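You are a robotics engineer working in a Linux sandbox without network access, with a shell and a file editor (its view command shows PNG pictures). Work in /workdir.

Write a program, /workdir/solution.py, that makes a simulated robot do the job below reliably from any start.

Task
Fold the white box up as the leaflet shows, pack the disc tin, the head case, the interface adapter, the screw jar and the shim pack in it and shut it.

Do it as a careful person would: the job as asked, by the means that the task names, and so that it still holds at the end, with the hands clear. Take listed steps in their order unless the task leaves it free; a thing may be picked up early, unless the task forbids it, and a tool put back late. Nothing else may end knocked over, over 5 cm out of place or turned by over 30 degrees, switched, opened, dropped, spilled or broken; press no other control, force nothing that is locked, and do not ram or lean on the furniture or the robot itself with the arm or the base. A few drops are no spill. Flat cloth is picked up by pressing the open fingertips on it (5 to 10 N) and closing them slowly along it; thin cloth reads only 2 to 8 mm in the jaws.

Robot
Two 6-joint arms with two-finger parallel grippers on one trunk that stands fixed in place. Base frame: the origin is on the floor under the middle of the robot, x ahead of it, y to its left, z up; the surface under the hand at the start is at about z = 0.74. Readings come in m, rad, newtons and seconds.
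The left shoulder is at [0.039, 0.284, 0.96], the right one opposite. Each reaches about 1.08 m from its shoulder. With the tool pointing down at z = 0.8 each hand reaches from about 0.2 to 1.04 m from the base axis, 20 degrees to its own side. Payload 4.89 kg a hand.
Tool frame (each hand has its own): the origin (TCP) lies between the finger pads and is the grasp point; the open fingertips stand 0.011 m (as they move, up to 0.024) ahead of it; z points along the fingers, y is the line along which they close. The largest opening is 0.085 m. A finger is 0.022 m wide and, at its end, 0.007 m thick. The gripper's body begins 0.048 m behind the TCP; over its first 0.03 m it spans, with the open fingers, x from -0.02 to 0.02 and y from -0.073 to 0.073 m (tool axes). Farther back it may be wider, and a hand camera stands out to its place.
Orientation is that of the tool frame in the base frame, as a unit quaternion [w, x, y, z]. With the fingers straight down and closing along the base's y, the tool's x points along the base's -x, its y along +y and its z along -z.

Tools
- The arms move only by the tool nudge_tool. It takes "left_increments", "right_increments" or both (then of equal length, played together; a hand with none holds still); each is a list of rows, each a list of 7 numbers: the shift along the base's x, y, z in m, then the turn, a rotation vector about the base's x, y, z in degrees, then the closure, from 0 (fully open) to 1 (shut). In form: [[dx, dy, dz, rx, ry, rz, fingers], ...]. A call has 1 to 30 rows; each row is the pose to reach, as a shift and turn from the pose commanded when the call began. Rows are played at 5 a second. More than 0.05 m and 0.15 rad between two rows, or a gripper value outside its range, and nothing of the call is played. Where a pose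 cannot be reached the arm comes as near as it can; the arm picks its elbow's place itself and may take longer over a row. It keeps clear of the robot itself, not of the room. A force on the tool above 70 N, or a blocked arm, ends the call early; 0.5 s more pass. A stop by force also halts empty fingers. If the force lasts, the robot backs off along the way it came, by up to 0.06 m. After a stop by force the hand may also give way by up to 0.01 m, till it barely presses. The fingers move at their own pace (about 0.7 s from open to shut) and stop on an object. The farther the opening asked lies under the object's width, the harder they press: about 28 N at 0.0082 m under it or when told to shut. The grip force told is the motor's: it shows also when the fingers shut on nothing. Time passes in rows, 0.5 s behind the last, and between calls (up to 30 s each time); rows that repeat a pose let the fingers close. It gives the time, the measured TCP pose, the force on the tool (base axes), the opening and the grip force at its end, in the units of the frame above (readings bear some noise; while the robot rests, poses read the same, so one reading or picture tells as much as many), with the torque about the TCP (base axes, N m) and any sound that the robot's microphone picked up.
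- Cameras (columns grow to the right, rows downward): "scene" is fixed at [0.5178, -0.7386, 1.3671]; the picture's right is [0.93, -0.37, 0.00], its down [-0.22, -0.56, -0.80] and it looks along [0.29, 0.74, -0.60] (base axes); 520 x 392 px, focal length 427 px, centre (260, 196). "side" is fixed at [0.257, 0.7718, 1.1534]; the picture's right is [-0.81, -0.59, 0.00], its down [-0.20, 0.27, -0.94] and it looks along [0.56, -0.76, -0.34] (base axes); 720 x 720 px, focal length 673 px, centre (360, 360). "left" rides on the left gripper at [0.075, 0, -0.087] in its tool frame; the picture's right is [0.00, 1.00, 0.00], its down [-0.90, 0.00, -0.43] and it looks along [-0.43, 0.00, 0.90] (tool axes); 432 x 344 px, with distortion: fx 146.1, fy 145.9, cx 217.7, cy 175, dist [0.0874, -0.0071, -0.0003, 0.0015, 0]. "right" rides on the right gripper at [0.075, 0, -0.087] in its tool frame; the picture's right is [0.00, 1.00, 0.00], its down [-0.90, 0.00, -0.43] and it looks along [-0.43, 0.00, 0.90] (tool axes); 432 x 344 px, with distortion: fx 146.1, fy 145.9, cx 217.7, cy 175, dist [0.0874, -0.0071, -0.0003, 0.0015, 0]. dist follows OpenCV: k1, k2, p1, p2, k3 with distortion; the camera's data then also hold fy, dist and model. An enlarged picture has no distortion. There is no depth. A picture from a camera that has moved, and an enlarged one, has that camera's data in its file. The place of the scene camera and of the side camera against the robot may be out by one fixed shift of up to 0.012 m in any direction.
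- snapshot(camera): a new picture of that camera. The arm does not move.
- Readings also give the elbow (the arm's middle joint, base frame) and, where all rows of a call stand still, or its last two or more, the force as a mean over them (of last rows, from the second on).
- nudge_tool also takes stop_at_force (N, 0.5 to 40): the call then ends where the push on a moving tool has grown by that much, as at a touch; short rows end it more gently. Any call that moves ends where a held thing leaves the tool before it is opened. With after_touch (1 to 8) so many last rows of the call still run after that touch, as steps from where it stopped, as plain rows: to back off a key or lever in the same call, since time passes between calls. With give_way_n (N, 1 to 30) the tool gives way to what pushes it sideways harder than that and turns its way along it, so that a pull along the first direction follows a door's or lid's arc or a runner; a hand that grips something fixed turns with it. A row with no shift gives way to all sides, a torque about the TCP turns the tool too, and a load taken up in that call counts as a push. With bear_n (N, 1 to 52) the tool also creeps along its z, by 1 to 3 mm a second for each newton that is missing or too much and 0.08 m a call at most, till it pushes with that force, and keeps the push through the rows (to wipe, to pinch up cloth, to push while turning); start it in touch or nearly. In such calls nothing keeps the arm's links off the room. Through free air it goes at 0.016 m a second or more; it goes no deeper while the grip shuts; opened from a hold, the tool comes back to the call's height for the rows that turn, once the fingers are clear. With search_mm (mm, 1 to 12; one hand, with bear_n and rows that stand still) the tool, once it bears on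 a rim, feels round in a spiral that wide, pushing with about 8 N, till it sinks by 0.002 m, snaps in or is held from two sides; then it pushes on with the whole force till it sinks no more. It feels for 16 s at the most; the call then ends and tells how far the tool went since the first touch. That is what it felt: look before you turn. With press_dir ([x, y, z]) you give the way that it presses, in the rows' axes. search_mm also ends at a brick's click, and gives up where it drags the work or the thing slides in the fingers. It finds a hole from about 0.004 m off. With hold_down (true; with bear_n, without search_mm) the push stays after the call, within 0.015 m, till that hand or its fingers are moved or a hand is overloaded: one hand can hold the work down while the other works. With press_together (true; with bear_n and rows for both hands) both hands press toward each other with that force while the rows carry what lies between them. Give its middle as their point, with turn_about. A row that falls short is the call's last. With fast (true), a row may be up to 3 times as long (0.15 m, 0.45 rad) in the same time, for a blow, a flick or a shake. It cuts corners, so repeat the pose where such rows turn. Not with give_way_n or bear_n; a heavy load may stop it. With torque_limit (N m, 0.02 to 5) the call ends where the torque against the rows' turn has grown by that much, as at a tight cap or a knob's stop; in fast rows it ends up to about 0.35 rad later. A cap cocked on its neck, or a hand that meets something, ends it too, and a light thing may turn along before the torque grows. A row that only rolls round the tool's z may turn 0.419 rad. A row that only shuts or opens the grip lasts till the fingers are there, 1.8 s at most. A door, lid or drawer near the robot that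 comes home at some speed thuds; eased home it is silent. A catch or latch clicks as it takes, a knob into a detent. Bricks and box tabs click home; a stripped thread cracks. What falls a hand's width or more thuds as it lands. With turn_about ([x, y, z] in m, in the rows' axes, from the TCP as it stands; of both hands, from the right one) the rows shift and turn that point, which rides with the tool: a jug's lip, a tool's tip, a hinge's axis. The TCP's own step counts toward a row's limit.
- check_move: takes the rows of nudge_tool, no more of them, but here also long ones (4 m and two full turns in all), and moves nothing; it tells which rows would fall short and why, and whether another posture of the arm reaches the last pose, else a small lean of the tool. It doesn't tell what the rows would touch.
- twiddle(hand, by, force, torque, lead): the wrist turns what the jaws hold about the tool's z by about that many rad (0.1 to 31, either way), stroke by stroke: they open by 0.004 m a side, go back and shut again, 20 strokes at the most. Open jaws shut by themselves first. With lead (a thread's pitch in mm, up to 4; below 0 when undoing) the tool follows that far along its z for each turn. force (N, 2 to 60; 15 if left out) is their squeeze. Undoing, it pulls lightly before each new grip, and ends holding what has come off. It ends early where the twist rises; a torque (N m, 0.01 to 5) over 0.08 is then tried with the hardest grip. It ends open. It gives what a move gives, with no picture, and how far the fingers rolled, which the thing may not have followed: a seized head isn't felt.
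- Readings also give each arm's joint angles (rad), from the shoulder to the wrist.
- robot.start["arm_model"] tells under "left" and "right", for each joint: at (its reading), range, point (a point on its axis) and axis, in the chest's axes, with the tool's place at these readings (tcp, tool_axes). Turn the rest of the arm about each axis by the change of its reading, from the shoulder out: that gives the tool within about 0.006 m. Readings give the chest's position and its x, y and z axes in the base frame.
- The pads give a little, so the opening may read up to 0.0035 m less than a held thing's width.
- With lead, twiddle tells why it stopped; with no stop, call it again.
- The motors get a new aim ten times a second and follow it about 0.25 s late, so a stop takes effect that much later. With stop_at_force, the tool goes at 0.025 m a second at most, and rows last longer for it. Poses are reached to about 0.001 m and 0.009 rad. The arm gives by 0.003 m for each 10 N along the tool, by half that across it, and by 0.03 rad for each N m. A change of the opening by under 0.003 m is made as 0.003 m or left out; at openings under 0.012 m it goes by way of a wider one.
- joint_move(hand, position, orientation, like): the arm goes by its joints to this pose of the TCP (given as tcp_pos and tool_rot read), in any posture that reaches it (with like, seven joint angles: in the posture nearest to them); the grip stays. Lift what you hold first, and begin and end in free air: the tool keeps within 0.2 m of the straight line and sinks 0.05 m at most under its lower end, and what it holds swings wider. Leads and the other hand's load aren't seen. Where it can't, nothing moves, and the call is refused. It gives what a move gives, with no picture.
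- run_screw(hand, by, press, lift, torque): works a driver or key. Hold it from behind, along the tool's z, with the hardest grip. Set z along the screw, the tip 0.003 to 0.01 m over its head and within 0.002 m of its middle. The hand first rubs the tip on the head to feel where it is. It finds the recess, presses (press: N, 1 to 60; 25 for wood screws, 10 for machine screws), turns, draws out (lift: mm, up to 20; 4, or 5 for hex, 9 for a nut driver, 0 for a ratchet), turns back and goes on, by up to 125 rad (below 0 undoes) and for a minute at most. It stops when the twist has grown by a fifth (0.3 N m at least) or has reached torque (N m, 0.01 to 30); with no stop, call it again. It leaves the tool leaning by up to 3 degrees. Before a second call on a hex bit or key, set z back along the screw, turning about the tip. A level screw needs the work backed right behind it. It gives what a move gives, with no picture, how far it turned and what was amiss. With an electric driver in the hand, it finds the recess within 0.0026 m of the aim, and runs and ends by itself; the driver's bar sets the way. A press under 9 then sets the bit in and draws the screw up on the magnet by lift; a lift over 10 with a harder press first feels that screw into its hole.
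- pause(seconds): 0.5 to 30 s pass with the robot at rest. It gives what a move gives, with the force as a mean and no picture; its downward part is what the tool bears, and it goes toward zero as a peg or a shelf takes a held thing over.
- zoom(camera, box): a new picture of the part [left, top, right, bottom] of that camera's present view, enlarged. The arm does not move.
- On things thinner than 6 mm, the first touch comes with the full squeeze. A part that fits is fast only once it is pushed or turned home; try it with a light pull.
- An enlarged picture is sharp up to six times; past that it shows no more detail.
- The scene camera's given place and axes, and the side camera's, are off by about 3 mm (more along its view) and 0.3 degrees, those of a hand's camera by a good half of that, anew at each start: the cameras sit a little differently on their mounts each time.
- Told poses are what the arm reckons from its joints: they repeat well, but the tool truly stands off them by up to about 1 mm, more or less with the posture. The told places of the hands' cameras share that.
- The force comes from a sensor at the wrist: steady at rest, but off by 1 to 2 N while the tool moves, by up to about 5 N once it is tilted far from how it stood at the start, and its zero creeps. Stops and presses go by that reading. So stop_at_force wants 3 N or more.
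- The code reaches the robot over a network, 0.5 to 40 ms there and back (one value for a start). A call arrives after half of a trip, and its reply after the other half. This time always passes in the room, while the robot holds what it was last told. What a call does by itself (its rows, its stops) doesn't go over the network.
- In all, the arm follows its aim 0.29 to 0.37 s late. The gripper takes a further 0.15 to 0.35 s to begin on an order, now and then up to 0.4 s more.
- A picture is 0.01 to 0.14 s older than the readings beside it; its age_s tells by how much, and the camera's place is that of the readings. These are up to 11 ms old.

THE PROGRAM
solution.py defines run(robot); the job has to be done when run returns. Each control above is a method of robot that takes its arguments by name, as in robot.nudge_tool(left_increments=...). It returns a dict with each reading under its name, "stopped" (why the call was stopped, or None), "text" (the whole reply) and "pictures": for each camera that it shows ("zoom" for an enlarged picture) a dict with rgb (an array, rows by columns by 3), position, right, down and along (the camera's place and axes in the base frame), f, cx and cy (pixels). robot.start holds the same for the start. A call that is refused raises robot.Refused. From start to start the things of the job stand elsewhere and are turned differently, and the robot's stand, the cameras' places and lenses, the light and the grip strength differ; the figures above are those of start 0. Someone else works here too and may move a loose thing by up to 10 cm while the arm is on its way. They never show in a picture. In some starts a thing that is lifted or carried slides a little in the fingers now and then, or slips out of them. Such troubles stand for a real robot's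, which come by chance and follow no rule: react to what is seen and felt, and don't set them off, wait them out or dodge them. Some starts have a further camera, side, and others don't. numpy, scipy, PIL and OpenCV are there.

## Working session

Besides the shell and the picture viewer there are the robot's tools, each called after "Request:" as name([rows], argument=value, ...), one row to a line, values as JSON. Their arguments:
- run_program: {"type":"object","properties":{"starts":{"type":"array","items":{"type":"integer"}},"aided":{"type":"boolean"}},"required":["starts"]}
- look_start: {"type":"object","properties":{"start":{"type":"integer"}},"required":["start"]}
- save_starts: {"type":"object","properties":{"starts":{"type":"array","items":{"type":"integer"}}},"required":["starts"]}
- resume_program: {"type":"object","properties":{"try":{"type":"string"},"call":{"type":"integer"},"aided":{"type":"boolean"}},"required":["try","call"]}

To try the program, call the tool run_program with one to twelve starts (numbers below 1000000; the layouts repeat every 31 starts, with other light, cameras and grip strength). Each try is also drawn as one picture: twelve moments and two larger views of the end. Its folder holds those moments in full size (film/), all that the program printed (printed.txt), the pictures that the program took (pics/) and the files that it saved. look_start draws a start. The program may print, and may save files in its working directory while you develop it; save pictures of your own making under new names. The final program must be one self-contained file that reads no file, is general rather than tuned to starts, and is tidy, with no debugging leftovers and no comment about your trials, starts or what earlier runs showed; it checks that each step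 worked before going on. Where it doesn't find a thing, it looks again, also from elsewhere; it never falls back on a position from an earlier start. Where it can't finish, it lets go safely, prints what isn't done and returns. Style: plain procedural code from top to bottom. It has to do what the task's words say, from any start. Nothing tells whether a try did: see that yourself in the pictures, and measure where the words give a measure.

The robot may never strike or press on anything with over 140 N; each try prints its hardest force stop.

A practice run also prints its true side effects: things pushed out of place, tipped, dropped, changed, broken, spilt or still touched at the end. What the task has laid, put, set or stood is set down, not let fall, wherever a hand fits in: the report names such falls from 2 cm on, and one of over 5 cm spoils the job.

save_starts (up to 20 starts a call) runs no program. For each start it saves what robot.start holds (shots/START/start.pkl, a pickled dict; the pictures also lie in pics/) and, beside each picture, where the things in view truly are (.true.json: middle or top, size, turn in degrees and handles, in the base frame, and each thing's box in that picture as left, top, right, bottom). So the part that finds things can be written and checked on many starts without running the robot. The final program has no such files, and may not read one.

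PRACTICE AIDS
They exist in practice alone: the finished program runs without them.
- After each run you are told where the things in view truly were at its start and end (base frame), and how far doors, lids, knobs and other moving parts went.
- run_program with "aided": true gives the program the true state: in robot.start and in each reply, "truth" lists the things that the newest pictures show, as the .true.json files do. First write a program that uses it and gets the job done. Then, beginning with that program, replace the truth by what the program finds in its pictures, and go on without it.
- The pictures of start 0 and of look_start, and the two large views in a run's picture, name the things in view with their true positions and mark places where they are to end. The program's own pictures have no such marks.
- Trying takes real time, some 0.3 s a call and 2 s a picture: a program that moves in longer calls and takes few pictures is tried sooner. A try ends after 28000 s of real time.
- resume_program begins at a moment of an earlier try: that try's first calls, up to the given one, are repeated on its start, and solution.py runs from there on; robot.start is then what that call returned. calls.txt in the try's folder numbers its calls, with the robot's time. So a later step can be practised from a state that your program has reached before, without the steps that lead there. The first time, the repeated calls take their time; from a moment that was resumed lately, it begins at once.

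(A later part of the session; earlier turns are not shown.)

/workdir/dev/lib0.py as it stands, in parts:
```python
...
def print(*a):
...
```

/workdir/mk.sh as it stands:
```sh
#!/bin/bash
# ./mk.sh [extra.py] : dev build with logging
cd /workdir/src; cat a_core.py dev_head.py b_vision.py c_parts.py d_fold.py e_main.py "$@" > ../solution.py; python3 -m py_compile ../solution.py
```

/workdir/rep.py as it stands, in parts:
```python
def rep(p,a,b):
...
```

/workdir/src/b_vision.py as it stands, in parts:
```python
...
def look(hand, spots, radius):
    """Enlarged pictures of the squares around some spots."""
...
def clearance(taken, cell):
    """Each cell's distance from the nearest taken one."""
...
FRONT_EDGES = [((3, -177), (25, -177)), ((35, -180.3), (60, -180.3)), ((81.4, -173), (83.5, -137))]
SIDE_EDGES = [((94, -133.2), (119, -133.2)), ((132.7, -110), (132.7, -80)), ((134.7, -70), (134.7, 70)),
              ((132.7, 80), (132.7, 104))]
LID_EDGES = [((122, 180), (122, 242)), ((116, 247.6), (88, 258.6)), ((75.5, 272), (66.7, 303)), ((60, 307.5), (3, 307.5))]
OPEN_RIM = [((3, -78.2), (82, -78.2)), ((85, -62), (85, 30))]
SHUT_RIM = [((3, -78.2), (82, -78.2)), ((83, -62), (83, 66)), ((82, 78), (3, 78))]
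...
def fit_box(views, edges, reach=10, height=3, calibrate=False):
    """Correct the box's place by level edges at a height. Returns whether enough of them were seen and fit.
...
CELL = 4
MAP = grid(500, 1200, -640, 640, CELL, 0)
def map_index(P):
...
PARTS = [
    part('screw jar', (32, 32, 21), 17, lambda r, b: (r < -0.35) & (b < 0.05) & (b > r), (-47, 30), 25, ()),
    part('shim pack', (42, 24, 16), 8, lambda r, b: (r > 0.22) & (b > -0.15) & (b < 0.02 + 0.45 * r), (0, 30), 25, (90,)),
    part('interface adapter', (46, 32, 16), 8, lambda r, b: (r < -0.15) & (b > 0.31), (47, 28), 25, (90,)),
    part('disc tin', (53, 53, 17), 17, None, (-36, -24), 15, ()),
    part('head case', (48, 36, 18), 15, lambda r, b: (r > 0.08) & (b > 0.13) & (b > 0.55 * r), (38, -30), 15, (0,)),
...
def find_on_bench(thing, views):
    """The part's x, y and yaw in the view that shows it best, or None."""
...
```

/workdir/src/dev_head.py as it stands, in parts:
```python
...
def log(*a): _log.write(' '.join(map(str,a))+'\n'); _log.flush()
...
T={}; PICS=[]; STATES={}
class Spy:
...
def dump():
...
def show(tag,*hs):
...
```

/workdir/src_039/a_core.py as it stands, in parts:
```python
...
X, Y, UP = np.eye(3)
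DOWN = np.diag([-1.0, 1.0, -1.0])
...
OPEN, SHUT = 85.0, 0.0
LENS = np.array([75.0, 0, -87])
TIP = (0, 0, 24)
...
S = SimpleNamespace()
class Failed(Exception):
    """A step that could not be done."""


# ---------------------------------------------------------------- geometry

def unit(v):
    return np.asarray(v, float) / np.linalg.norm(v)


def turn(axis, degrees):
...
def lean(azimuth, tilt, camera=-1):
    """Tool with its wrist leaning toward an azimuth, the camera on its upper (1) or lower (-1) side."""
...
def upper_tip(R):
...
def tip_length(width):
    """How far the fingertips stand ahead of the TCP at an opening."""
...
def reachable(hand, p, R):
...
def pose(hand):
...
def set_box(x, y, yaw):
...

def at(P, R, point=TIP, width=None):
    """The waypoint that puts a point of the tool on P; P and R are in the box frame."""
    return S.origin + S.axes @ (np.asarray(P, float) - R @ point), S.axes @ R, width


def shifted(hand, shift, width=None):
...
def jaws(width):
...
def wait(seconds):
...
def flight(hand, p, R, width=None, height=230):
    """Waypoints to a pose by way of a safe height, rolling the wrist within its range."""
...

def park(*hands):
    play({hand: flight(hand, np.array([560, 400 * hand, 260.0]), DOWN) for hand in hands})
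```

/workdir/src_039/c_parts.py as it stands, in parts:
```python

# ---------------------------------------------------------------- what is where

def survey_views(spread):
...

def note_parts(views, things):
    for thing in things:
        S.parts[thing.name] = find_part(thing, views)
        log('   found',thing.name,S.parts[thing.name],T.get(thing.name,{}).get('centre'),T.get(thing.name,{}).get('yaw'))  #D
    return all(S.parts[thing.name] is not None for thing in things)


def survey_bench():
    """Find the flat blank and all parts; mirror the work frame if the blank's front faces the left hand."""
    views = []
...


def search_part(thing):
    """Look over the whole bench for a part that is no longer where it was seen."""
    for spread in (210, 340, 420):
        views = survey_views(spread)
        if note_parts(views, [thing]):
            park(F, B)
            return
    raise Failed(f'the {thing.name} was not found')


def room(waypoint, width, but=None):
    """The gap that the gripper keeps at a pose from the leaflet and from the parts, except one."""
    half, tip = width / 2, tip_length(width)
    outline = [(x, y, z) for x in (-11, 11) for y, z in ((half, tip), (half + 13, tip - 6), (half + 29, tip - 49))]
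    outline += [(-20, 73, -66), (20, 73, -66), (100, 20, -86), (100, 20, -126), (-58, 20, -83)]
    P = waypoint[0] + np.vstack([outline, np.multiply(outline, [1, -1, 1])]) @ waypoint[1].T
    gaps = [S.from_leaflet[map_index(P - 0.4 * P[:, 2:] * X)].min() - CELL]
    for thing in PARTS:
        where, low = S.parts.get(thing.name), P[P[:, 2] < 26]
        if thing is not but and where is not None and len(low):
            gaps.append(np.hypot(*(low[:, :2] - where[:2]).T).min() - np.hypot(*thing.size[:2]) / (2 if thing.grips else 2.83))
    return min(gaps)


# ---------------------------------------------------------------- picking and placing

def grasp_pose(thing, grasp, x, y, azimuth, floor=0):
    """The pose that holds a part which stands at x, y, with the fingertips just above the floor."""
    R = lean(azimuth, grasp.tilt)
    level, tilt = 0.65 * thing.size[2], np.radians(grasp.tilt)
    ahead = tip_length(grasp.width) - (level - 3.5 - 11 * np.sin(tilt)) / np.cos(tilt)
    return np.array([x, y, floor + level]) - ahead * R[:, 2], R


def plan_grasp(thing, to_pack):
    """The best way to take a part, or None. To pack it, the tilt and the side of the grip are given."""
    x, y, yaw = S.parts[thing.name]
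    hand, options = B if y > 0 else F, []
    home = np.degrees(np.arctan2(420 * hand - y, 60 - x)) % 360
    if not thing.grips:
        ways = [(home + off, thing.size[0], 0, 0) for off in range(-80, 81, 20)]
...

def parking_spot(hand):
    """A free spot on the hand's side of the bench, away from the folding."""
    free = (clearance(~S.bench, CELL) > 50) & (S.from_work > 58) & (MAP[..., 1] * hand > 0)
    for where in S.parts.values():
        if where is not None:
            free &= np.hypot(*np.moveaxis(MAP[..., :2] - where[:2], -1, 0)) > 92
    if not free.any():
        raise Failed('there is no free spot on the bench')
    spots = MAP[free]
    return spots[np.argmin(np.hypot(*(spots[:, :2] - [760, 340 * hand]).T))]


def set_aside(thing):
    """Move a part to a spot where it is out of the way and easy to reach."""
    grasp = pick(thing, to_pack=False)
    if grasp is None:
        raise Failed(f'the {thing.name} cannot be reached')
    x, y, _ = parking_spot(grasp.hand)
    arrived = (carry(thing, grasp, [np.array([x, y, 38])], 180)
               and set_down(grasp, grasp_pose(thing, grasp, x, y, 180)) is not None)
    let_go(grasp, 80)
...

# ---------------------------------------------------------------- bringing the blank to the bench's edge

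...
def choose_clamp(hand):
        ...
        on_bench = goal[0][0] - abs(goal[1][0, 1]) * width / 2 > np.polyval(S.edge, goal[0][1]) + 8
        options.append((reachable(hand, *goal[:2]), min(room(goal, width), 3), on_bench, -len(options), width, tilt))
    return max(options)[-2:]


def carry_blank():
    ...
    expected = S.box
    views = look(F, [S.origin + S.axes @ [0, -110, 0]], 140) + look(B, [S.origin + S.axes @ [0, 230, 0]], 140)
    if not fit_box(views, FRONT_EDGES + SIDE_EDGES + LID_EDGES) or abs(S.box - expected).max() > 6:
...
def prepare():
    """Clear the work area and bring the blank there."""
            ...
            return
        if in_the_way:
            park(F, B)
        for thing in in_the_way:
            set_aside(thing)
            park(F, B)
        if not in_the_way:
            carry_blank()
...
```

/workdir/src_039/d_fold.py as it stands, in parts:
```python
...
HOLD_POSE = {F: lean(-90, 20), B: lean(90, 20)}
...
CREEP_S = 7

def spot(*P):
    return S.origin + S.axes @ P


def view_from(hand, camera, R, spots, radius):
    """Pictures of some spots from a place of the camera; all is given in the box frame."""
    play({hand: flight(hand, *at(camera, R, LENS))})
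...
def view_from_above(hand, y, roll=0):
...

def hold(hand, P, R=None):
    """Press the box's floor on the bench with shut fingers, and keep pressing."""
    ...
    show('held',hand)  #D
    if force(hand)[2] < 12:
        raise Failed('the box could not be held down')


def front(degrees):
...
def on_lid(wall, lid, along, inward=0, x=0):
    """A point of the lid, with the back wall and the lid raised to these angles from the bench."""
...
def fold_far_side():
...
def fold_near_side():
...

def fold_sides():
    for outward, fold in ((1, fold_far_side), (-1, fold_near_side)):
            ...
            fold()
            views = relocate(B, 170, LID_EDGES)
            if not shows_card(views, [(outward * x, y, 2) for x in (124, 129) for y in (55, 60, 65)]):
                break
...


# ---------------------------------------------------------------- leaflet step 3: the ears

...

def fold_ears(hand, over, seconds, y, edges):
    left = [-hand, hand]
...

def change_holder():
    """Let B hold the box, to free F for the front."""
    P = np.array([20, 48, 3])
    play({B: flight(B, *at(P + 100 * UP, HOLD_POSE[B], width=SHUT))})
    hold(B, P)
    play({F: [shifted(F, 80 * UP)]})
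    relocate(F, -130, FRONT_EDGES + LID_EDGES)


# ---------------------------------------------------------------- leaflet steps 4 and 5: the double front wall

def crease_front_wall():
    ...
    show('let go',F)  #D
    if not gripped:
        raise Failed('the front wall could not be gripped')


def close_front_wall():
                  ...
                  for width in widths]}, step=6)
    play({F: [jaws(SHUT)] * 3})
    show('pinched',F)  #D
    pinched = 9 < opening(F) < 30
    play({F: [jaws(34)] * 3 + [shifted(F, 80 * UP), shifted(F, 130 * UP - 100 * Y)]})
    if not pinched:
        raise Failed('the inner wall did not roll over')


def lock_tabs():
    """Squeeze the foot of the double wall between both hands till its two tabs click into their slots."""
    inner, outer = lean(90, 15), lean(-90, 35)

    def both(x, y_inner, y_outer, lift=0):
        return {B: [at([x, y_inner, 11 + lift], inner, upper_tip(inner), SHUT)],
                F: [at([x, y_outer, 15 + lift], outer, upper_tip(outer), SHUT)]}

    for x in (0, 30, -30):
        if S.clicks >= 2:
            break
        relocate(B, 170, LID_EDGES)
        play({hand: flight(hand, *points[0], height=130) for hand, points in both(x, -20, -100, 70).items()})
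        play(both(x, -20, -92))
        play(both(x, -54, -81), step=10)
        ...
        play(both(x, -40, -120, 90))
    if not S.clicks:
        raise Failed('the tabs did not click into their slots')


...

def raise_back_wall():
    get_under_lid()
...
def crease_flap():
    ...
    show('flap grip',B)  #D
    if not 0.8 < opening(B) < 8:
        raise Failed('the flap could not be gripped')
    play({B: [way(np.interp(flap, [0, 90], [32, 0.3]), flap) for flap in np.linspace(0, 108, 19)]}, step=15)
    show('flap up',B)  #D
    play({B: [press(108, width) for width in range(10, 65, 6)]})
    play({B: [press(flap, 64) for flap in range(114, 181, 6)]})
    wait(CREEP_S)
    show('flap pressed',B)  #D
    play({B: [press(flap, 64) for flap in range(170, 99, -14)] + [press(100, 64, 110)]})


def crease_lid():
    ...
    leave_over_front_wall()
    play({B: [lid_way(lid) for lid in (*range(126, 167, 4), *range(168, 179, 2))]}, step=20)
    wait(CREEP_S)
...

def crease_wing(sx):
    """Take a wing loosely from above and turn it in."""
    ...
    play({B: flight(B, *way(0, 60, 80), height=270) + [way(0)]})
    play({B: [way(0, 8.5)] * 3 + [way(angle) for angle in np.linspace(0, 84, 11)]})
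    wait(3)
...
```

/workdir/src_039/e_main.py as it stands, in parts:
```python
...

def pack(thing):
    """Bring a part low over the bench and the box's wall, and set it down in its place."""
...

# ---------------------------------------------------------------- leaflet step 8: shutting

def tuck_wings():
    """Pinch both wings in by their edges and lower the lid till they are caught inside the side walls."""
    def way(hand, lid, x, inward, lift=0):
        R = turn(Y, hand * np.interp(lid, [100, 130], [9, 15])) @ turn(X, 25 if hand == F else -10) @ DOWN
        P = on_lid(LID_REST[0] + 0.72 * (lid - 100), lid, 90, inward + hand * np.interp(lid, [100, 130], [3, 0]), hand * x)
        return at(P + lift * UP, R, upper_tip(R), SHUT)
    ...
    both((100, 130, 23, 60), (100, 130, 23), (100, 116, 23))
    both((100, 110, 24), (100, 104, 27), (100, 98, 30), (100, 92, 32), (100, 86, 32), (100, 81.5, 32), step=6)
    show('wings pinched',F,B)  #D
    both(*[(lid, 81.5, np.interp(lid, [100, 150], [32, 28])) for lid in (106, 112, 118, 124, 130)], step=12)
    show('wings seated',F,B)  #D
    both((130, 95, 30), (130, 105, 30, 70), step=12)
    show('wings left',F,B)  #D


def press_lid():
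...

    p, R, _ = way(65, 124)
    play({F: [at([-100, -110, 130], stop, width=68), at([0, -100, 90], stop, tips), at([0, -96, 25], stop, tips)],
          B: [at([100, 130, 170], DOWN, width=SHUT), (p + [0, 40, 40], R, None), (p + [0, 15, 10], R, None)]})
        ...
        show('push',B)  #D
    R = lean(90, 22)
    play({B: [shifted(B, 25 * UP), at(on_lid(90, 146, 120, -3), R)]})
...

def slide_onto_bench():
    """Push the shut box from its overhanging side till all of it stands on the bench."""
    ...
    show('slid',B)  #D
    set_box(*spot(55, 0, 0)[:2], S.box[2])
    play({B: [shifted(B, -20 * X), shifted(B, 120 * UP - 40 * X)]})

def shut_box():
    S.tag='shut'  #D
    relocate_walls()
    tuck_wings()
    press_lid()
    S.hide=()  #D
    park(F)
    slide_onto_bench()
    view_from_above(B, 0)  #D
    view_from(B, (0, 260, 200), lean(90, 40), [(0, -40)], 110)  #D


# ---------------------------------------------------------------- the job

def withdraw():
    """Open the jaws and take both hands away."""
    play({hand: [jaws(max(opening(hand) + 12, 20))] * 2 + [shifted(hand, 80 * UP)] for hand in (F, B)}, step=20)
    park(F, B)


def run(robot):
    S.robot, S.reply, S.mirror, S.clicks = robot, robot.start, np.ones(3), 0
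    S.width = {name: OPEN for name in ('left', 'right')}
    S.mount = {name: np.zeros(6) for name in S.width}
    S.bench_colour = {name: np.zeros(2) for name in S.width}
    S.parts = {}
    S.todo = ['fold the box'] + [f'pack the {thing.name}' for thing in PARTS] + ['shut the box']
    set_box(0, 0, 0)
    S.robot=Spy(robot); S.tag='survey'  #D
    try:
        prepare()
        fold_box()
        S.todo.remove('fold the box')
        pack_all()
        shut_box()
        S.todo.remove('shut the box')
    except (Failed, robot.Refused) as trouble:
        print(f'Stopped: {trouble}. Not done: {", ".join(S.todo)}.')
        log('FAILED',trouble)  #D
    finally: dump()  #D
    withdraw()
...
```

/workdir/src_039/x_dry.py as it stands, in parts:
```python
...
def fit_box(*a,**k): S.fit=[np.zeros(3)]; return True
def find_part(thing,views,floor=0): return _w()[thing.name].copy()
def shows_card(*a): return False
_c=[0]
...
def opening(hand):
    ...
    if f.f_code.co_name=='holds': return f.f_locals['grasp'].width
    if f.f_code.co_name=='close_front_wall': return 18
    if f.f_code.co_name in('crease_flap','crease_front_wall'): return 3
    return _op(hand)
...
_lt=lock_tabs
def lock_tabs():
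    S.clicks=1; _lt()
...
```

```bash
cd /workdir; cat >> rep.py <<'EOF'
def between(p,a,b,new):
    p='/workdir/src/'+p; s=open(p).read(); i=s.index(a); j=s.index(b,i) if b else len(s); open(p,'w').write(s[:i]+new+s[j:])
EOF
python3 - <<'EOF'
from rep import *
between('b_vision.py','OPEN_RIM =','\n\n\n',"""OPEN_RIM = [((3, -77.7), (82, -77.7)), ((84.5, -62), (84.5, 30))]
SHUT_RIM = [((3, -77.7), (82, -77.7)), ((82.4, -62), (82.4, 66)), ((82, 77.5), (3, 77.5))]""")
rep('a_core.py','''def at(P, R, point=TIP, width=None):''','''def spot(*P):
    """A point of the box frame in the work frame."""
    return S.origin + S.axes @ P


def at(P, R, point=TIP, width=None):''')
rep('a_core.py',"return S.origin + S.axes @ (np.asarray(P, float) - R @ point), S.axes @ R, width","return spot(*(P - R @ point)), S.axes @ R, width")
# ---- parts
between('c_parts.py','def note_parts','def survey_bench','''def note_parts(views, things):
    """Note where some parts lie on the bench. Returns whether all of them were seen."""
    for thing in things:
        S.parts[thing.name] = find_on_bench(thing, views)
        log('   found',thing.name,S.parts[thing.name],T.get(thing.name,{}).get('centre'),T.get(thing.name,{}).get('yaw'))  #D
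    return all(S.parts[thing.name] is not None for thing in things)


''')
between('c_parts.py','def search_part','def parking_spot','''def search_part(thing):
    """Look over the whole bench for a part that is no longer where it was seen. Returns whether it was found."""
    found = any(note_parts(survey_views(spread), [thing]) for spread in (210, 340, 420))
    park(F, B)
    return found


def in_box(thing):
    where = S.parts[thing.name]
    return S.folded and where is not None and (abs((where[:2] - S.box[:2]) @ S.axes[:2, :2]) < [86, 76]).all()


def room(p, R, width, taking=None):
    """The gap that the gripper keeps at a pose from the leaflet, the folded box and the parts that it is not taking."""
    half, tip = width / 2, tip_length(width)
    outline = [(x, y, z) for x in (-11, 11) for y, z in ((half, tip), (half + 13, tip - 6), (half + 29, tip - 49))]
    outline += [(-20, 73, -66), (20, 73, -66), (100, 20, -86), (100, 20, -126), (-58, 20, -83), (-58, 20, -126)]
    P = p + np.vstack([outline, np.multiply(outline, [1, -1, 1])]) @ R.T
    gaps = [S.from_leaflet[map_index(P - 0.4 * P[:, 2:] * X)].min() - CELL]
    for thing in PARTS:
        where, low = S.parts[thing.name], P[P[:, 2] < 26]
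        if thing is not taking and where is not None and len(low):
            local = abs((low[:, :2] - where[:2]) @ turn(UP, where[2])[:2, :2])
            gaps.append(((local - np.divide(thing.size[:2], 2)).max(1) if thing.grips
                         else np.hypot(*local.T) - thing.size[0] / 2).min())
    if S.folded:
        Q = (P - S.origin) @ S.axes
        if in_box(taking):
            gaps.append(np.maximum(([85, 70] - abs(Q[:, :2])).min(1), Q[:, 2] - 46).min())
        else:
            gaps.append((abs(Q - [0, 14, 0]) - [88, 92, 52]).max(1).min())
        gaps.append((abs(Q - [0, 75, 118]) - [122, 37, 66]).max(1).min())
    return min(gaps)


# ---------------------------------------------------------------- picking and placing

def grasp_pose(thing, grasp, x, y, azimuth, floor):
    """The pose that holds a part which stands at x, y on a floor, with the fingertips just above that floor."""
    R = lean(azimuth, grasp.tilt)
    level, tilt = 0.7 * thing.size[2], np.radians(grasp.tilt)
    ahead = tip_length(grasp.width) - (level - 5.5 - 11 * np.sin(tilt)) / np.cos(tilt)
    return np.array([x, y, floor + level]) - ahead * R[:, 2], R


def plan_grasp(thing, to_pack):
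    """The best way to take a part, or None. To pack it, the tilt and the side of the grip are given."""
    x, y, yaw = S.parts[thing.name]
    inside, options = in_box(thing), []
    hand = B if y > 0 and not inside else F
    home = np.degrees(np.arctan2(420 * hand - y, 60 - x)) % 360
    if not thing.grips:
        ways = [(home + off, thing.size[0], 0, 0) for off in range(-80, 81, 20)]
    else:
        ways = [(yaw + grip + 90 + flip + skew, thing.size[grip // 90], abs(skew), grip not in thing.grips)
                for grip in (thing.grips if to_pack else (0, 90)) for flip in (0, 180)
                for skew in ((0,) if to_pack else (0, -12, 12, -24, 24))]
    for azimuth, width, skew, awkward in ways:
        off = abs((azimuth - home + 180) % 360 - 180)
        for tilt in ((thing.tilt,) if to_pack else (10, 25, 33, 40)):
            grasp = SimpleNamespace(hand=hand, azimuth=azimuth % 360, tilt=tilt, width=width, floor=3 * inside,
                                    wide=min(OPEN, width + (9 if inside else 16) + 0.6 * skew + 5 * awkward))
            p, R = grasp_pose(thing, grasp, x, y, azimuth, grasp.floor)
            gap = min(room(p - back * R[:, 2], R, grasp.wide, thing) for back in (0, 40, 80, 120))
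            if off < 100 and gap > (0 if inside else 2) and reachable(hand, p, R):
                options.append((0.1 * off + tilt + 3 * skew + 25 * awkward - 2 * min(gap, 12), len(options), grasp))
    return min(options)[2] if options else None


def holds(grasp):
    return -5 < opening(grasp.hand) - grasp.width < 7


def take(thing, grasp):
    """Close the jaws on a part and lift it a little. Returns whether it came up; if not, the hand backs off."""
    hand = grasp.hand
    p, R = grasp_pose(thing, grasp, *S.parts[thing.name][:2], grasp.azimuth, grasp.floor)
    play({hand: [(p - 32 * R[:, 2], R, None)]}, step=25)
    if not play({hand: [(p, R, None)]}, step=5, stop_at_force=7):
        play({hand: [jaws(SHUT)] * 2})
        show('gripped '+thing.name,hand)  #D
        if holds(grasp) and not play({hand: [(p + LOW * UP, R, None)]}, step=12, carrying=True) and holds(grasp):
            return True
    show('missed '+thing.name,hand)  #D
    play({hand: [jaws(grasp.wide)] * 2 + [(p - 70 * R[:, 2], R, None)]}, step=25)
    return False


def pick(thing, to_pack):
    """Look at a part on the bench from close by and take it. Returns the grasp, or None if there is no way."""
    for _ in range(8):
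        if S.parts[thing.name] is None and not search_part(thing):
            raise Failed(f'the {thing.name} was not found')
        grasp = plan_grasp(thing, to_pack)
        if grasp is None:
            return None
        hand, expected = grasp.hand, S.parts[thing.name]
        p, R = grasp_pose(thing, grasp, *expected[:2], grasp.azimuth, 0)
        park(-hand)
        play({hand: flight(hand, p - 120 * R[:, 2], R, grasp.wide)})
        if note_parts(look(hand, [np.r_[expected[:2], 10]], 80), [thing]):
            change = S.parts[thing.name] - expected
            turned = (change[2] + 90) % 180 - 90 if thing.grips else 0
            grasp.azimuth += turned
            if np.hypot(*change[:2]) < 8 and abs(turned) < 8 and take(thing, grasp):
                return grasp
    raise Failed(f'the {thing.name} could not be picked up')


def carry(thing, grasp, route, azimuth):
    """Take a held part low along a route of (x, y, height), turning it on the first leg. Returns whether it got there."""
    x, y, _ = S.parts[thing.name]
    start = np.array([min(x, 890), y, LOW + grasp.floor])
    points = [(start, grasp.azimuth), ((start + route[0]) / 2, (grasp.azimuth + azimuth) / 2)] + [(P, azimuth) for P in route]
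    path = [(*grasp_pose(thing, grasp, P[0], P[1], angle, P[2]), None) for P, angle in points]
    return not play({grasp.hand: path}, step=25, carrying=True)


def set_down(thing, grasp):
    """Lower the part till it stands, let go and lift the hand. Returns whether it was held to the end."""
    hand, p = grasp.hand, pose(grasp.hand)[0]
    p[2] = grasp_pose(thing, grasp, 0, 0, 0, 0)[0][2]
    for height, step, touch in ((12, 8, 7), (-2, 2.5, 4)):
        if holds(grasp):
            play({hand: [(p + height * UP, None, None)]}, step, carrying=True, stop_at_force=touch)
    show('lowered %.1f'%(pose(hand)[0][2] - p[2]),hand)  #D
    held = holds(grasp)
    play({hand: [jaws(grasp.width + 9)] * 2 + [(p + 75 * UP, None, None)]}, step=20)
    return held


''')
between('c_parts.py','def parking_spot','# ---------------------------------------------------------------- bringing','''def parking_spot(hand):
    """A free spot on the hand's side of the bench, away from the folding."""
    lacks = [50 - clearance(~S.bench, CELL), 58 - S.from_work, -hand * MAP[..., 1]]
    lacks += [92 - np.linalg.norm(MAP[..., :2] - where[:2], axis=2) for where in S.parts.values() if where is not None]
    cost = np.linalg.norm(MAP - [760, 340 * hand, 0], axis=2) + 30 * np.maximum(lacks, 0).sum(0)
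    return MAP[np.unravel_index(cost.argmin(), cost.shape)]


def set_aside(thing):
    """Move a part to a spot where it is out of the way and easy to reach."""
    grasp = pick(thing, to_pack=False)
    if grasp is None:
        raise Failed(f'the {thing.name} cannot be reached')
    x, y, _ = parking_spot(grasp.hand)
    arrived = carry(thing, grasp, [np.array([x, y, LOW])], 180)
    placed = set_down(thing, grasp) and arrived
    S.parts[thing.name] = np.array([x, y, S.parts[thing.name][2] + 180 - grasp.azimuth]) if placed else None


''')
rep('c_parts.py','''# ---------------------------------------------------------------- what is where
''','''# ---------------------------------------------------------------- what is where
''')
rep('c_parts.py','''# ---------------------------------------------------------------- picking and placing
''','''# ---------------------------------------------------------------- picking and placing

LOW = 38

''')
rep('c_parts.py',"min(room(goal, width), 3)","min(room(*goal), 3)")
rep('c_parts.py',"""        if in_the_way:
            park(F, B)
        for thing in in_the_way:
            set_aside(thing)
            park(F, B)
""","""        for thing in in_the_way:
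            set_aside(thing)
""")
rep('c_parts.py',"views = look(F, [S.origin + S.axes @ [0, -110, 0]], 140) + look(B, [S.origin + S.axes @ [0, 230, 0]], 140)","views = look(F, [spot(0, -110, 0)], 140) + look(B, [spot(0, 230, 0)], 140)")
rep('a_core.py','''def park(*hands):
    play({hand: flight(hand, np.array([560, 400 * hand, 260.0]), DOWN) for hand in hands})
''','''def park(*hands):
    """Take hands out of the way, unless they are there already."""
    places = {hand: np.array([560, 400 * hand, 260.0]) for hand in hands}
    paths = {hand: flight(hand, p, DOWN) for hand, p in places.items() if np.linalg.norm(pose(hand)[0] - p) > 10}
    if paths:
        play(paths)
''')
# ---- folding
between('d_fold.py','def spot(*P)','def hold(','''def view_from_above(hand, y, spots=(-70, 70), roll=0, height=320):
    """Pictures across the box at some y, from above that place."""
    play({hand: flight(hand, *at((-10, y, height), turn(UP, roll) @ DOWN, LENS))})
    return look(hand, [spot(x, y, 0) for x in spots], 125)


def calibrate():
    """Look at the flat blank with each wrist rolled three ways, to learn how the cameras sit on the hands."""
    views = []
    for hand, y in ((F, -80), (B, 200)):
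        park(-hand)
        for roll in (80, -80, 0):
            views += view_from_above(hand, y, roll=roll)
    found = fit_box(views, FRONT_EDGES + SIDE_EDGES + LID_EDGES, calibrate=True)
    show('calibrated %s %s %s %.2f'%(S.box,S.mount['left'],S.mount['right'],np.median(abs(S.fit[0]))))  #D
    return found


def relocate(hand, y, edges, height=3):
    """Find the box anew by some of its edges. Returns the views, or None if it does not show there."""
    before = S.box
    for shift in (0, 25 * hand):
        views = view_from_above(hand, y + shift)
        for reach in (10, 25):
            if fit_box(views, edges, reach, height):
                show('relocated %s %d'%(S.box,len(S.fit[0])))  #D
                return views
            set_box(*before)
    return None


def look_at_lid():
    return require(relocate(B, 170, LID_EDGES), 'the box was lost from sight')


def look_at_front():
    return require(relocate(F, -130, FRONT_EDGES + LID_EDGES), 'the box was lost from sight')


def look_into_box():
    park(B)
    return require(relocate(F, -25, OPEN_RIM, 50), 'the box was lost from sight')


''')
rep('a_core.py','''    """A step that could not be done."""
''','''    """A step that could not be done."""


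def require(result, trouble):
    if not result:
        raise Failed(trouble)
    return result
''')
rep('d_fold.py','''    if force(hand)[2] < 12:
        raise Failed('the box could not be held down')
''','''    require(force(hand)[2] > 12, 'the box could not be held down')
''')
between('d_fold.py','def fold_sides','# ---------------------------------------------------------------- leaflet step 3','''def side_stands(views, sx):
    return shows_brown(views, (94 * sx, 45, 48), (94 * sx, 70, 48), 10)


def fold_sides():
    for _ in range(3):
        prepare()
        S.tag='cal'  #D
        if calibrate():
            S.tag='sides'  #D
            fold_far_side()
            views = relocate(B, 170, LID_EDGES)
            if views and side_stands(views, 1):
                break
    else:
        raise Failed('the far side wall did not fold up')
    for _ in range(2):
        fold_near_side()
        if side_stands(look_at_lid(), -1):
            return
    raise Failed('the near side wall did not fold up')


''')
between('d_fold.py','def fold_ears','def change_holder','''def fold_ears(hand, over, seconds):
    left = [-hand, hand]
    for _ in range(2):
        for sx in left:
            fold_ear(hand, sx, over, seconds)
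        views = look_at_lid() if hand == B else look_at_front()
        left = [sx for sx in left if not shows_brown(views, (52 * sx, 73 * hand, 46), (76 * sx, 73 * hand, 46), 11)]
        if not left:
            return
    raise Failed('an ear did not fold in')


def hold_with_back_hand():
    P = np.array([20, 48, 3])
    play({B: flight(B, *at(P + 100 * UP, HOLD_POSE[B], width=SHUT), height=130)})
    hold(B, P)


''')
between('d_fold.py','def change_holder','# ---------------------------------------------------------------- leaflet steps 4','''def change_holder():
    """Let B hold the box, to free F for the front."""
    hold_with_back_hand()
    play({F: [shifted(F, 80 * UP)]})
    look_at_front()


''')
rep('d_fold.py','''    if not gripped:
        raise Failed('the front wall could not be gripped')
''','''    require(gripped, 'the front wall could not be gripped')
''')
between('d_fold.py',"""    play({F: [jaws(SHUT)] * 3})
    show('pinched'""",'def lock_tabs','''    play({F: [jaws(SHUT)] * 3})
    show('pinched',F)  #D


def pinch_front_wall():
    """Keep pinching while the creases give way. If the grip is too weak, hold the box and pull as well."""
    for _ in range(5):
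        if opening(F) > 11:
            wait(2)
    if opening(F) > 11:
        hold_with_back_hand()
        for _ in range(4):
            if opening(F) > 11:
                play({F: [shifted(F, -2 * Y)] * 8})
        play({B: [shifted(B, 30 * Y + 90 * UP)]})
    show('pinch end',F)  #D
    pinched = 6 < opening(F) < 21
    play({F: [jaws(34 if pinched else OPEN)] * 3 + [shifted(F, 80 * UP), shifted(F, 130 * UP - 100 * Y)]})
    require(pinched, 'the inner wall did not roll over')


''')
rep('d_fold.py',"        relocate(B, 170, LID_EDGES)\n        play({hand: flight(hand, *points[0]","        look_at_lid()\n        play({hand: flight(hand, *points[0]")
rep('d_fold.py','''    if not S.clicks:
        raise Failed('the tabs did not click into their slots')
''','''    require(S.clicks, 'the tabs did not click into their slots')


def press_tabs_home():
    look_at_lid()
    play({F: flight(F, *at([0, -73.3, 62], DOWN, width=SHUT), height=130)})
    play({F: [at([0, -73.3, 52], DOWN)]}, step=3)
    play({F: [jaws(None)] * 12}, bear_n=20, press_dir=[0, 0, -1])
    show('wall top',F)  #D
    height = pose(F)[0][2] - TIP[2]
    play({F: [shifted(F, 40 * UP)]})
    require(45 < height < 54, 'the front wall does not stand as it should')
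''')
rep('d_fold.py','''def raise_back_wall():''','''def tuck_flap(lid_pose):
    """B lowers the lid; F turns the flap in so that it passes behind the front wall. Returns whether it did."""
    R = lean(-90, 50)

    def finger(y, z=70):
        return at([0, y, z], R, upper_tip(R), SHUT)

    play({F: [finger(-130, 100), finger(-85)]})
    play({B: [lid_pose(lid) for lid in (154, 158, 161)]}, step=12)
    show('flap above',B)  #D
    play({F: [finger(-63.5)]}, step=6)
    show('flap in',F)  #D
    blocked = play({B: [lid_pose(166.5)]}, step=5, stop_at_force=15)
    show('flap down',F,B)  #D
    play({F: [finger(-90, 75), finger(-160, 130)]})
    return not blocked


def raise_back_wall():''')
rep('d_fold.py','''    if not 0.8 < opening(B) < 8:
        raise Failed('the flap could not be gripped')
''','''    require(0.8 < opening(B) < 8, 'the flap could not be gripped')
''')
rep('d_fold.py','''range(114, 181, 6)''','''range(112, 167, 6)''')
rep('d_fold.py','''    play({B: [press(flap, 64) for flap in range(170, 99, -14)] + [press(100, 64, 110)]})
''','''    play({B: [press(flap, 64) for flap in range(156, 99, -14)] + [press(100, 64, 110)]})
    require(shows_brown(view_from_above(B, 200, [0]), (-30, 292, 0), (30, 292, 0), 2), 'the flap did not stay bent')
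    show('flap rest')  #D
''')
between('d_fold.py','''    play({B: [lid_way(lid) for lid in (*range(126''','def crease_wing','''    play({B: [lid_way(lid) for lid in range(126, 155, 4)]}, step=20)
    if tuck_flap(lambda lid: lid_way(lid + 2)):
        play({B: [lid_way(lid) for lid in range(170, 179, 2)]}, step=20)
    wait(CREEP_S)
    show('lid down',B)  #D
    p, R, _ = lid_way(100)
    play({B: [lid_way(lid) for lid in range(164, 99, -8)] + [(p + S.axes @ [0, 120, -20], None, None)]}, step=20)
    views = view_from_above(B, 200, [0])
    require(shows_brown(views, (-30, 150, 0), (30, 150, 0), 2), 'the lid did not stay up')


''')
between('d_fold.py','''    play({B: [way(0, 8.5)] * 3''',None,'''    play({B: [way(0, width=SHUT)] * 3})
    show('wing grip',B)  #D
    require(0.8 < opening(B) < 8, 'a wing could not be gripped')
    play({B: [way(0, 8.5)] * 3 + [way(angle) for angle in np.linspace(0, 84, 11)]})
    wait(3)
    show('wing',B)  #D
    play({B: [way(angle) for angle in np.linspace(84, 48, 5)] + [way(48, 21)] * 2 + [way(48, None, 80)]})
    show('wing rest',B)  #D


def fold_box():
    fold_sides()
    S.tag='ears'  #D
    fold_ears(B, 168, 5)
    change_holder()
    fold_ears(F, 152, 3)
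    S.tag='front'; S.hide=('back','ear','side')  #D
    S.clicks = 0
    crease_front_wall()
    close_front_wall()
    pinch_front_wall()
    lock_tabs()
    press_tabs_home()
    S.tag='lid'; S.hide=('front','side','inner','top','ear')  #D
    hold_over_front_wall()
    raise_back_wall()
    crease_flap()
    crease_lid()
    S.tag='walls'  #D
    look_into_box()
    hold_over_front_wall()
    for sx in (-1, 1):
        crease_wing(sx)
    park(B)
    leave_over_front_wall()
    S.folded = True
''')
# ---- packing
between('e_main.py','def pack(thing)','# ---------------------------------------------------------------- leaflet step 8','''def put_in_box(thing, grasp):
    """Bring a held part low over the bench and the box's wall to its place. Returns whether it was set down there."""
    x, y = thing.place
    if grasp.floor:
        route = [(x, y, LOW + grasp.floor)]
    elif grasp.hand == F:
        x0 = np.clip((pose(F)[0] - S.origin) @ S.axes[:, 0], 60, 160)
        route = [(x0, -190, LOW), (x + 40, -130, 67), (x, min(y, 0), 67), (x, y, 56)]
    else:
        route = [(197, 260, LOW), (197, 40, LOW), (160, 0, 67), (x, min(y, 0), 67), (x, y, 56)]
    arrived = carry(thing, grasp, [spot(*P) for P in route], S.box[2] + 270)
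    placed = set_down(thing, grasp) and arrived
    play({grasp.hand: [shifted(grasp.hand, 50 * UP - max(0, y + 40) * Y)]})
    return placed


def pick_in_box(thing):
    """Take up a part that fell into the box. Returns the grasp, or None if the jaws cannot get at it."""
    grasp = plan_grasp(thing, to_pack=True)
    if grasp is None:
        return None
    p, R = grasp_pose(thing, grasp, *S.parts[thing.name][:2], grasp.azimuth, grasp.floor)
    play({F: flight(F, p - 120 * R[:, 2], R, grasp.wide)})
    return grasp if take(thing, grasp) else None


def pack(thing):
    """Put a part in the box and see that it lies there."""
    for _ in range(6):
        inside = in_box(thing)
        grasp = pick_in_box(thing) if inside else pick(thing, to_pack=True)
        if grasp is None and not inside:
            set_aside(thing)
            continue
        finished = grasp is None or put_in_box(thing, grasp)
        S.parts[thing.name] = find_in_box(thing, look_into_box())
        log('   in box',thing.name,S.parts[thing.name],T.get(thing.name,{}).get('centre'),T.get(thing.name,{}).get('yaw'))  #D
        if S.parts[thing.name] is None and not search_part(thing):
            print(f'The {thing.name} shows neither in the box nor on the bench.')
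            return
        if finished and in_box(thing):
            return
    require(in_box(thing), f'the {thing.name} could not be packed')


''')
rep('e_main.py','''    both((100, 110, 24), (100, 104, 27)''','''    idle = force(B)[0] - force(F)[0]
    both((100, 110, 24), (100, 104, 27)''')
rep('e_main.py','''    both(*[(lid, 81.5, np.interp(lid, [100, 150], [32, 28])) for lid in (106, 112, 118, 124, 130)], step=12)
    show('wings seated',F,B)  #D
    both((130, 95, 30), (130, 105, 30, 70), step=12)
    show('wings left',F,B)  #D
''','''    pinched = force(B)[0] - force(F)[0] - idle > 2.5
    log('   wing force',force(B)[0] - force(F)[0] - idle)  #D
    both(*[(lid, 81.5, np.interp(lid, [100, 150], [32, 28])) for lid in (106, 112, 118, 124, 130)], step=12)
    show('wings seated',F,B)  #D
    both((130, 95, 30), (130, 105, 30, 70), step=12)
    show('wings left',F,B)  #D
    return pinched
''')
rep('e_main.py','caught inside the side walls."""','caught inside the side walls.\n\n    Returns whether they were felt.\n    """')
between('e_main.py','''    R = lean(90, 22)''','def slide_onto','''    play({B: [shifted(B, 25 * UP), on_top(146)], F: [shifted(F, 50 * UP - 30 * Y), shifted(F, 80 * UP - 60 * Y, SHUT)]})
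    if tuck_flap(lambda lid: on_top(lid - 1)):
        play({B: [on_top(lid) for lid in range(168, 181, 3)]}, step=8, stop_at_force=20)
        show('pressed',B)  #D
        play({B: [jaws(None)] * 6}, bear_n=8, press_dir=[0, 0, -1])
        show('borne',B)  #D
    play({B: [shifted(B, 100 * UP)]})


def is_shut():
    """Whether the lid lies level within the box's rim, with the cut edges of both side walls in sight beside it."""
    park(F)
    views = relocate(B, 0, SHUT_RIM, 50)
    return views and all(shows_brown(views, (86.5 * sx, -62, 49.5), (86.5 * sx, -30, 49.5), 1) for sx in (-1, 1))


''')
rep('e_main.py','''    p, R, _ = way(65, 124)
''','''    def on_top(lid):
        return at(on_lid(90, lid, 125, -3), lean(90, 22))

    p, R, _ = way(65, 124)
''')
rep('e_main.py',"set_box(*spot(55, 0, 0)[:2], S.box[2])","set_box(*spot(56, 0, 0)[:2], S.box[2])")
between('e_main.py','def shut_box',None,'''def shut_box():
    S.tag='shut'  #D
    for attempt in range(3):
        if attempt:
            park(B)
            relocate(F, -25, OPEN_RIM, 50)
        if tuck_wings() or attempt:
            press_lid()
            if is_shut():
                break
    else:
        raise Failed('the lid did not shut')
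    S.hide=()  #D
    slide_onto_bench()
    require(is_shut(), 'the lid did not stay shut')


# ---------------------------------------------------------------- the job

def withdraw():
    """Open the jaws and take both hands away."""
    play({hand: [jaws(max(opening(hand) + 12, 20))] * 2 + [shifted(hand, 60 * UP)] for hand in (F, B)}, step=20)
    park(F, B)


def run(robot):
    S.robot, S.reply, S.mirror, S.clicks, S.folded = robot, robot.start, np.ones(3), 0, False
    S.width = {name: OPEN for name in ('left', 'right')}
    S.mount = {name: np.zeros(6) for name in S.width}
    S.bench_colour = {name: np.zeros(2) for name in S.width}
    S.parts = {}
    set_box(0, 0, 0)
    todo = ['fold the box'] + [f'pack the {thing.name}' for thing in PARTS] + ['shut the box']
    S.robot=Spy(robot); S.tag='survey'  #D
    try:
        fold_box()
        todo.pop(0)
        S.tag='pack'  #D
        for thing in PARTS:
            pack(thing)
            todo.pop(0)
        shut_box()
    except (Failed, robot.Refused) as trouble:
        print(f'Stopped: {trouble}. Not done: {", ".join(todo)}.')
        log('FAILED',trouble)  #D
    finally: dump()  #D
    withdraw()
    show('end')  #D
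''')
# dry stubs
rep('x_dry.py','''def find_part(thing,views,floor=0): return _w()[thing.name].copy()
def shows_card(*a): return False''','''def find_on_bench(thing,views): return _w()[thing.name].copy()
def find_in_box(thing,views): return np.r_[spot(*thing.place,0)[:2],90 if thing.tilt==25 else 0]
def shows_brown(*a): return True''')
rep('x_dry.py',"""=='close_front_wall': return 18""","""=='pinch_front_wall': return 18""")
rep('x_dry.py',"('crease_flap','crease_front_wall')","('crease_flap','crease_front_wall','crease_wing')")
EOF
./mk.sh x_dry.py && python3 dry.py 1 0 14 | cut -c1-150
```

```text
layout 1
  aside shim pack [ 614. -242.   46.]
  aside head case [949. 269.  97.]
call 64 fold_far_side:1001<fold_sides rows 16 {'l reach': 7}
call 88 fold_ear:1055<fold_ears rows 21 {'hands': 10}
call 110 crease_front_wall:1099<fold_box rows 19 {'r joint4': 2}
calls 358 time 704
layout 0
  aside screw jar [638. 291. -75.]
call 53 fold_far_side:1001<fold_sides rows 16 {'r reach': 7}
call 77 fold_ear:1055<fold_ears rows 21 {'hands': 6}
call 79 fold_ear:1058<fold_ears rows 9 {'hands': 9}
call 99 crease_front_wall:1099<fold_box rows 19 {'l joint4': 2}
call 227 carry:763<put_in_box rows 30 {'r reach': 7}
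call 243 carry:763<put_in_box rows 28 {'r reach': 5}
call 258 carry:763<put_in_box rows 30 {'r reach': 6}
calls 334 time 678
layout 14
  aside screw jar [ 636. -204.  128.]
  aside shim pack [ 629. -119.  124.]
  aside head case [1079.  225.  159.]
call 74 fold_far_side:1001<fold_sides rows 16 {'l reach': 7}
call 98 fold_ear:1055<fold_ears rows 21 {'hands': 10}
call 120 crease_front_wall:1099<fold_box rows 19 {'r joint4': 2}
calls 368 time 728
```

```bash
cd /workdir && ./mk.sh && wc -l src/*.py solution.py
```

```text
    12 src/_res.py
   222 src/a_core.py
   350 src/b_vision.py
   283 src/c_parts.py
   452 src/d_fold.py
    34 src/dev_head.py
   170 src/e_main.py
    17 src/x1.py
    31 src/x_data.py
    41 src/x_dry.py
  1511 solution.py
  3123 total
```

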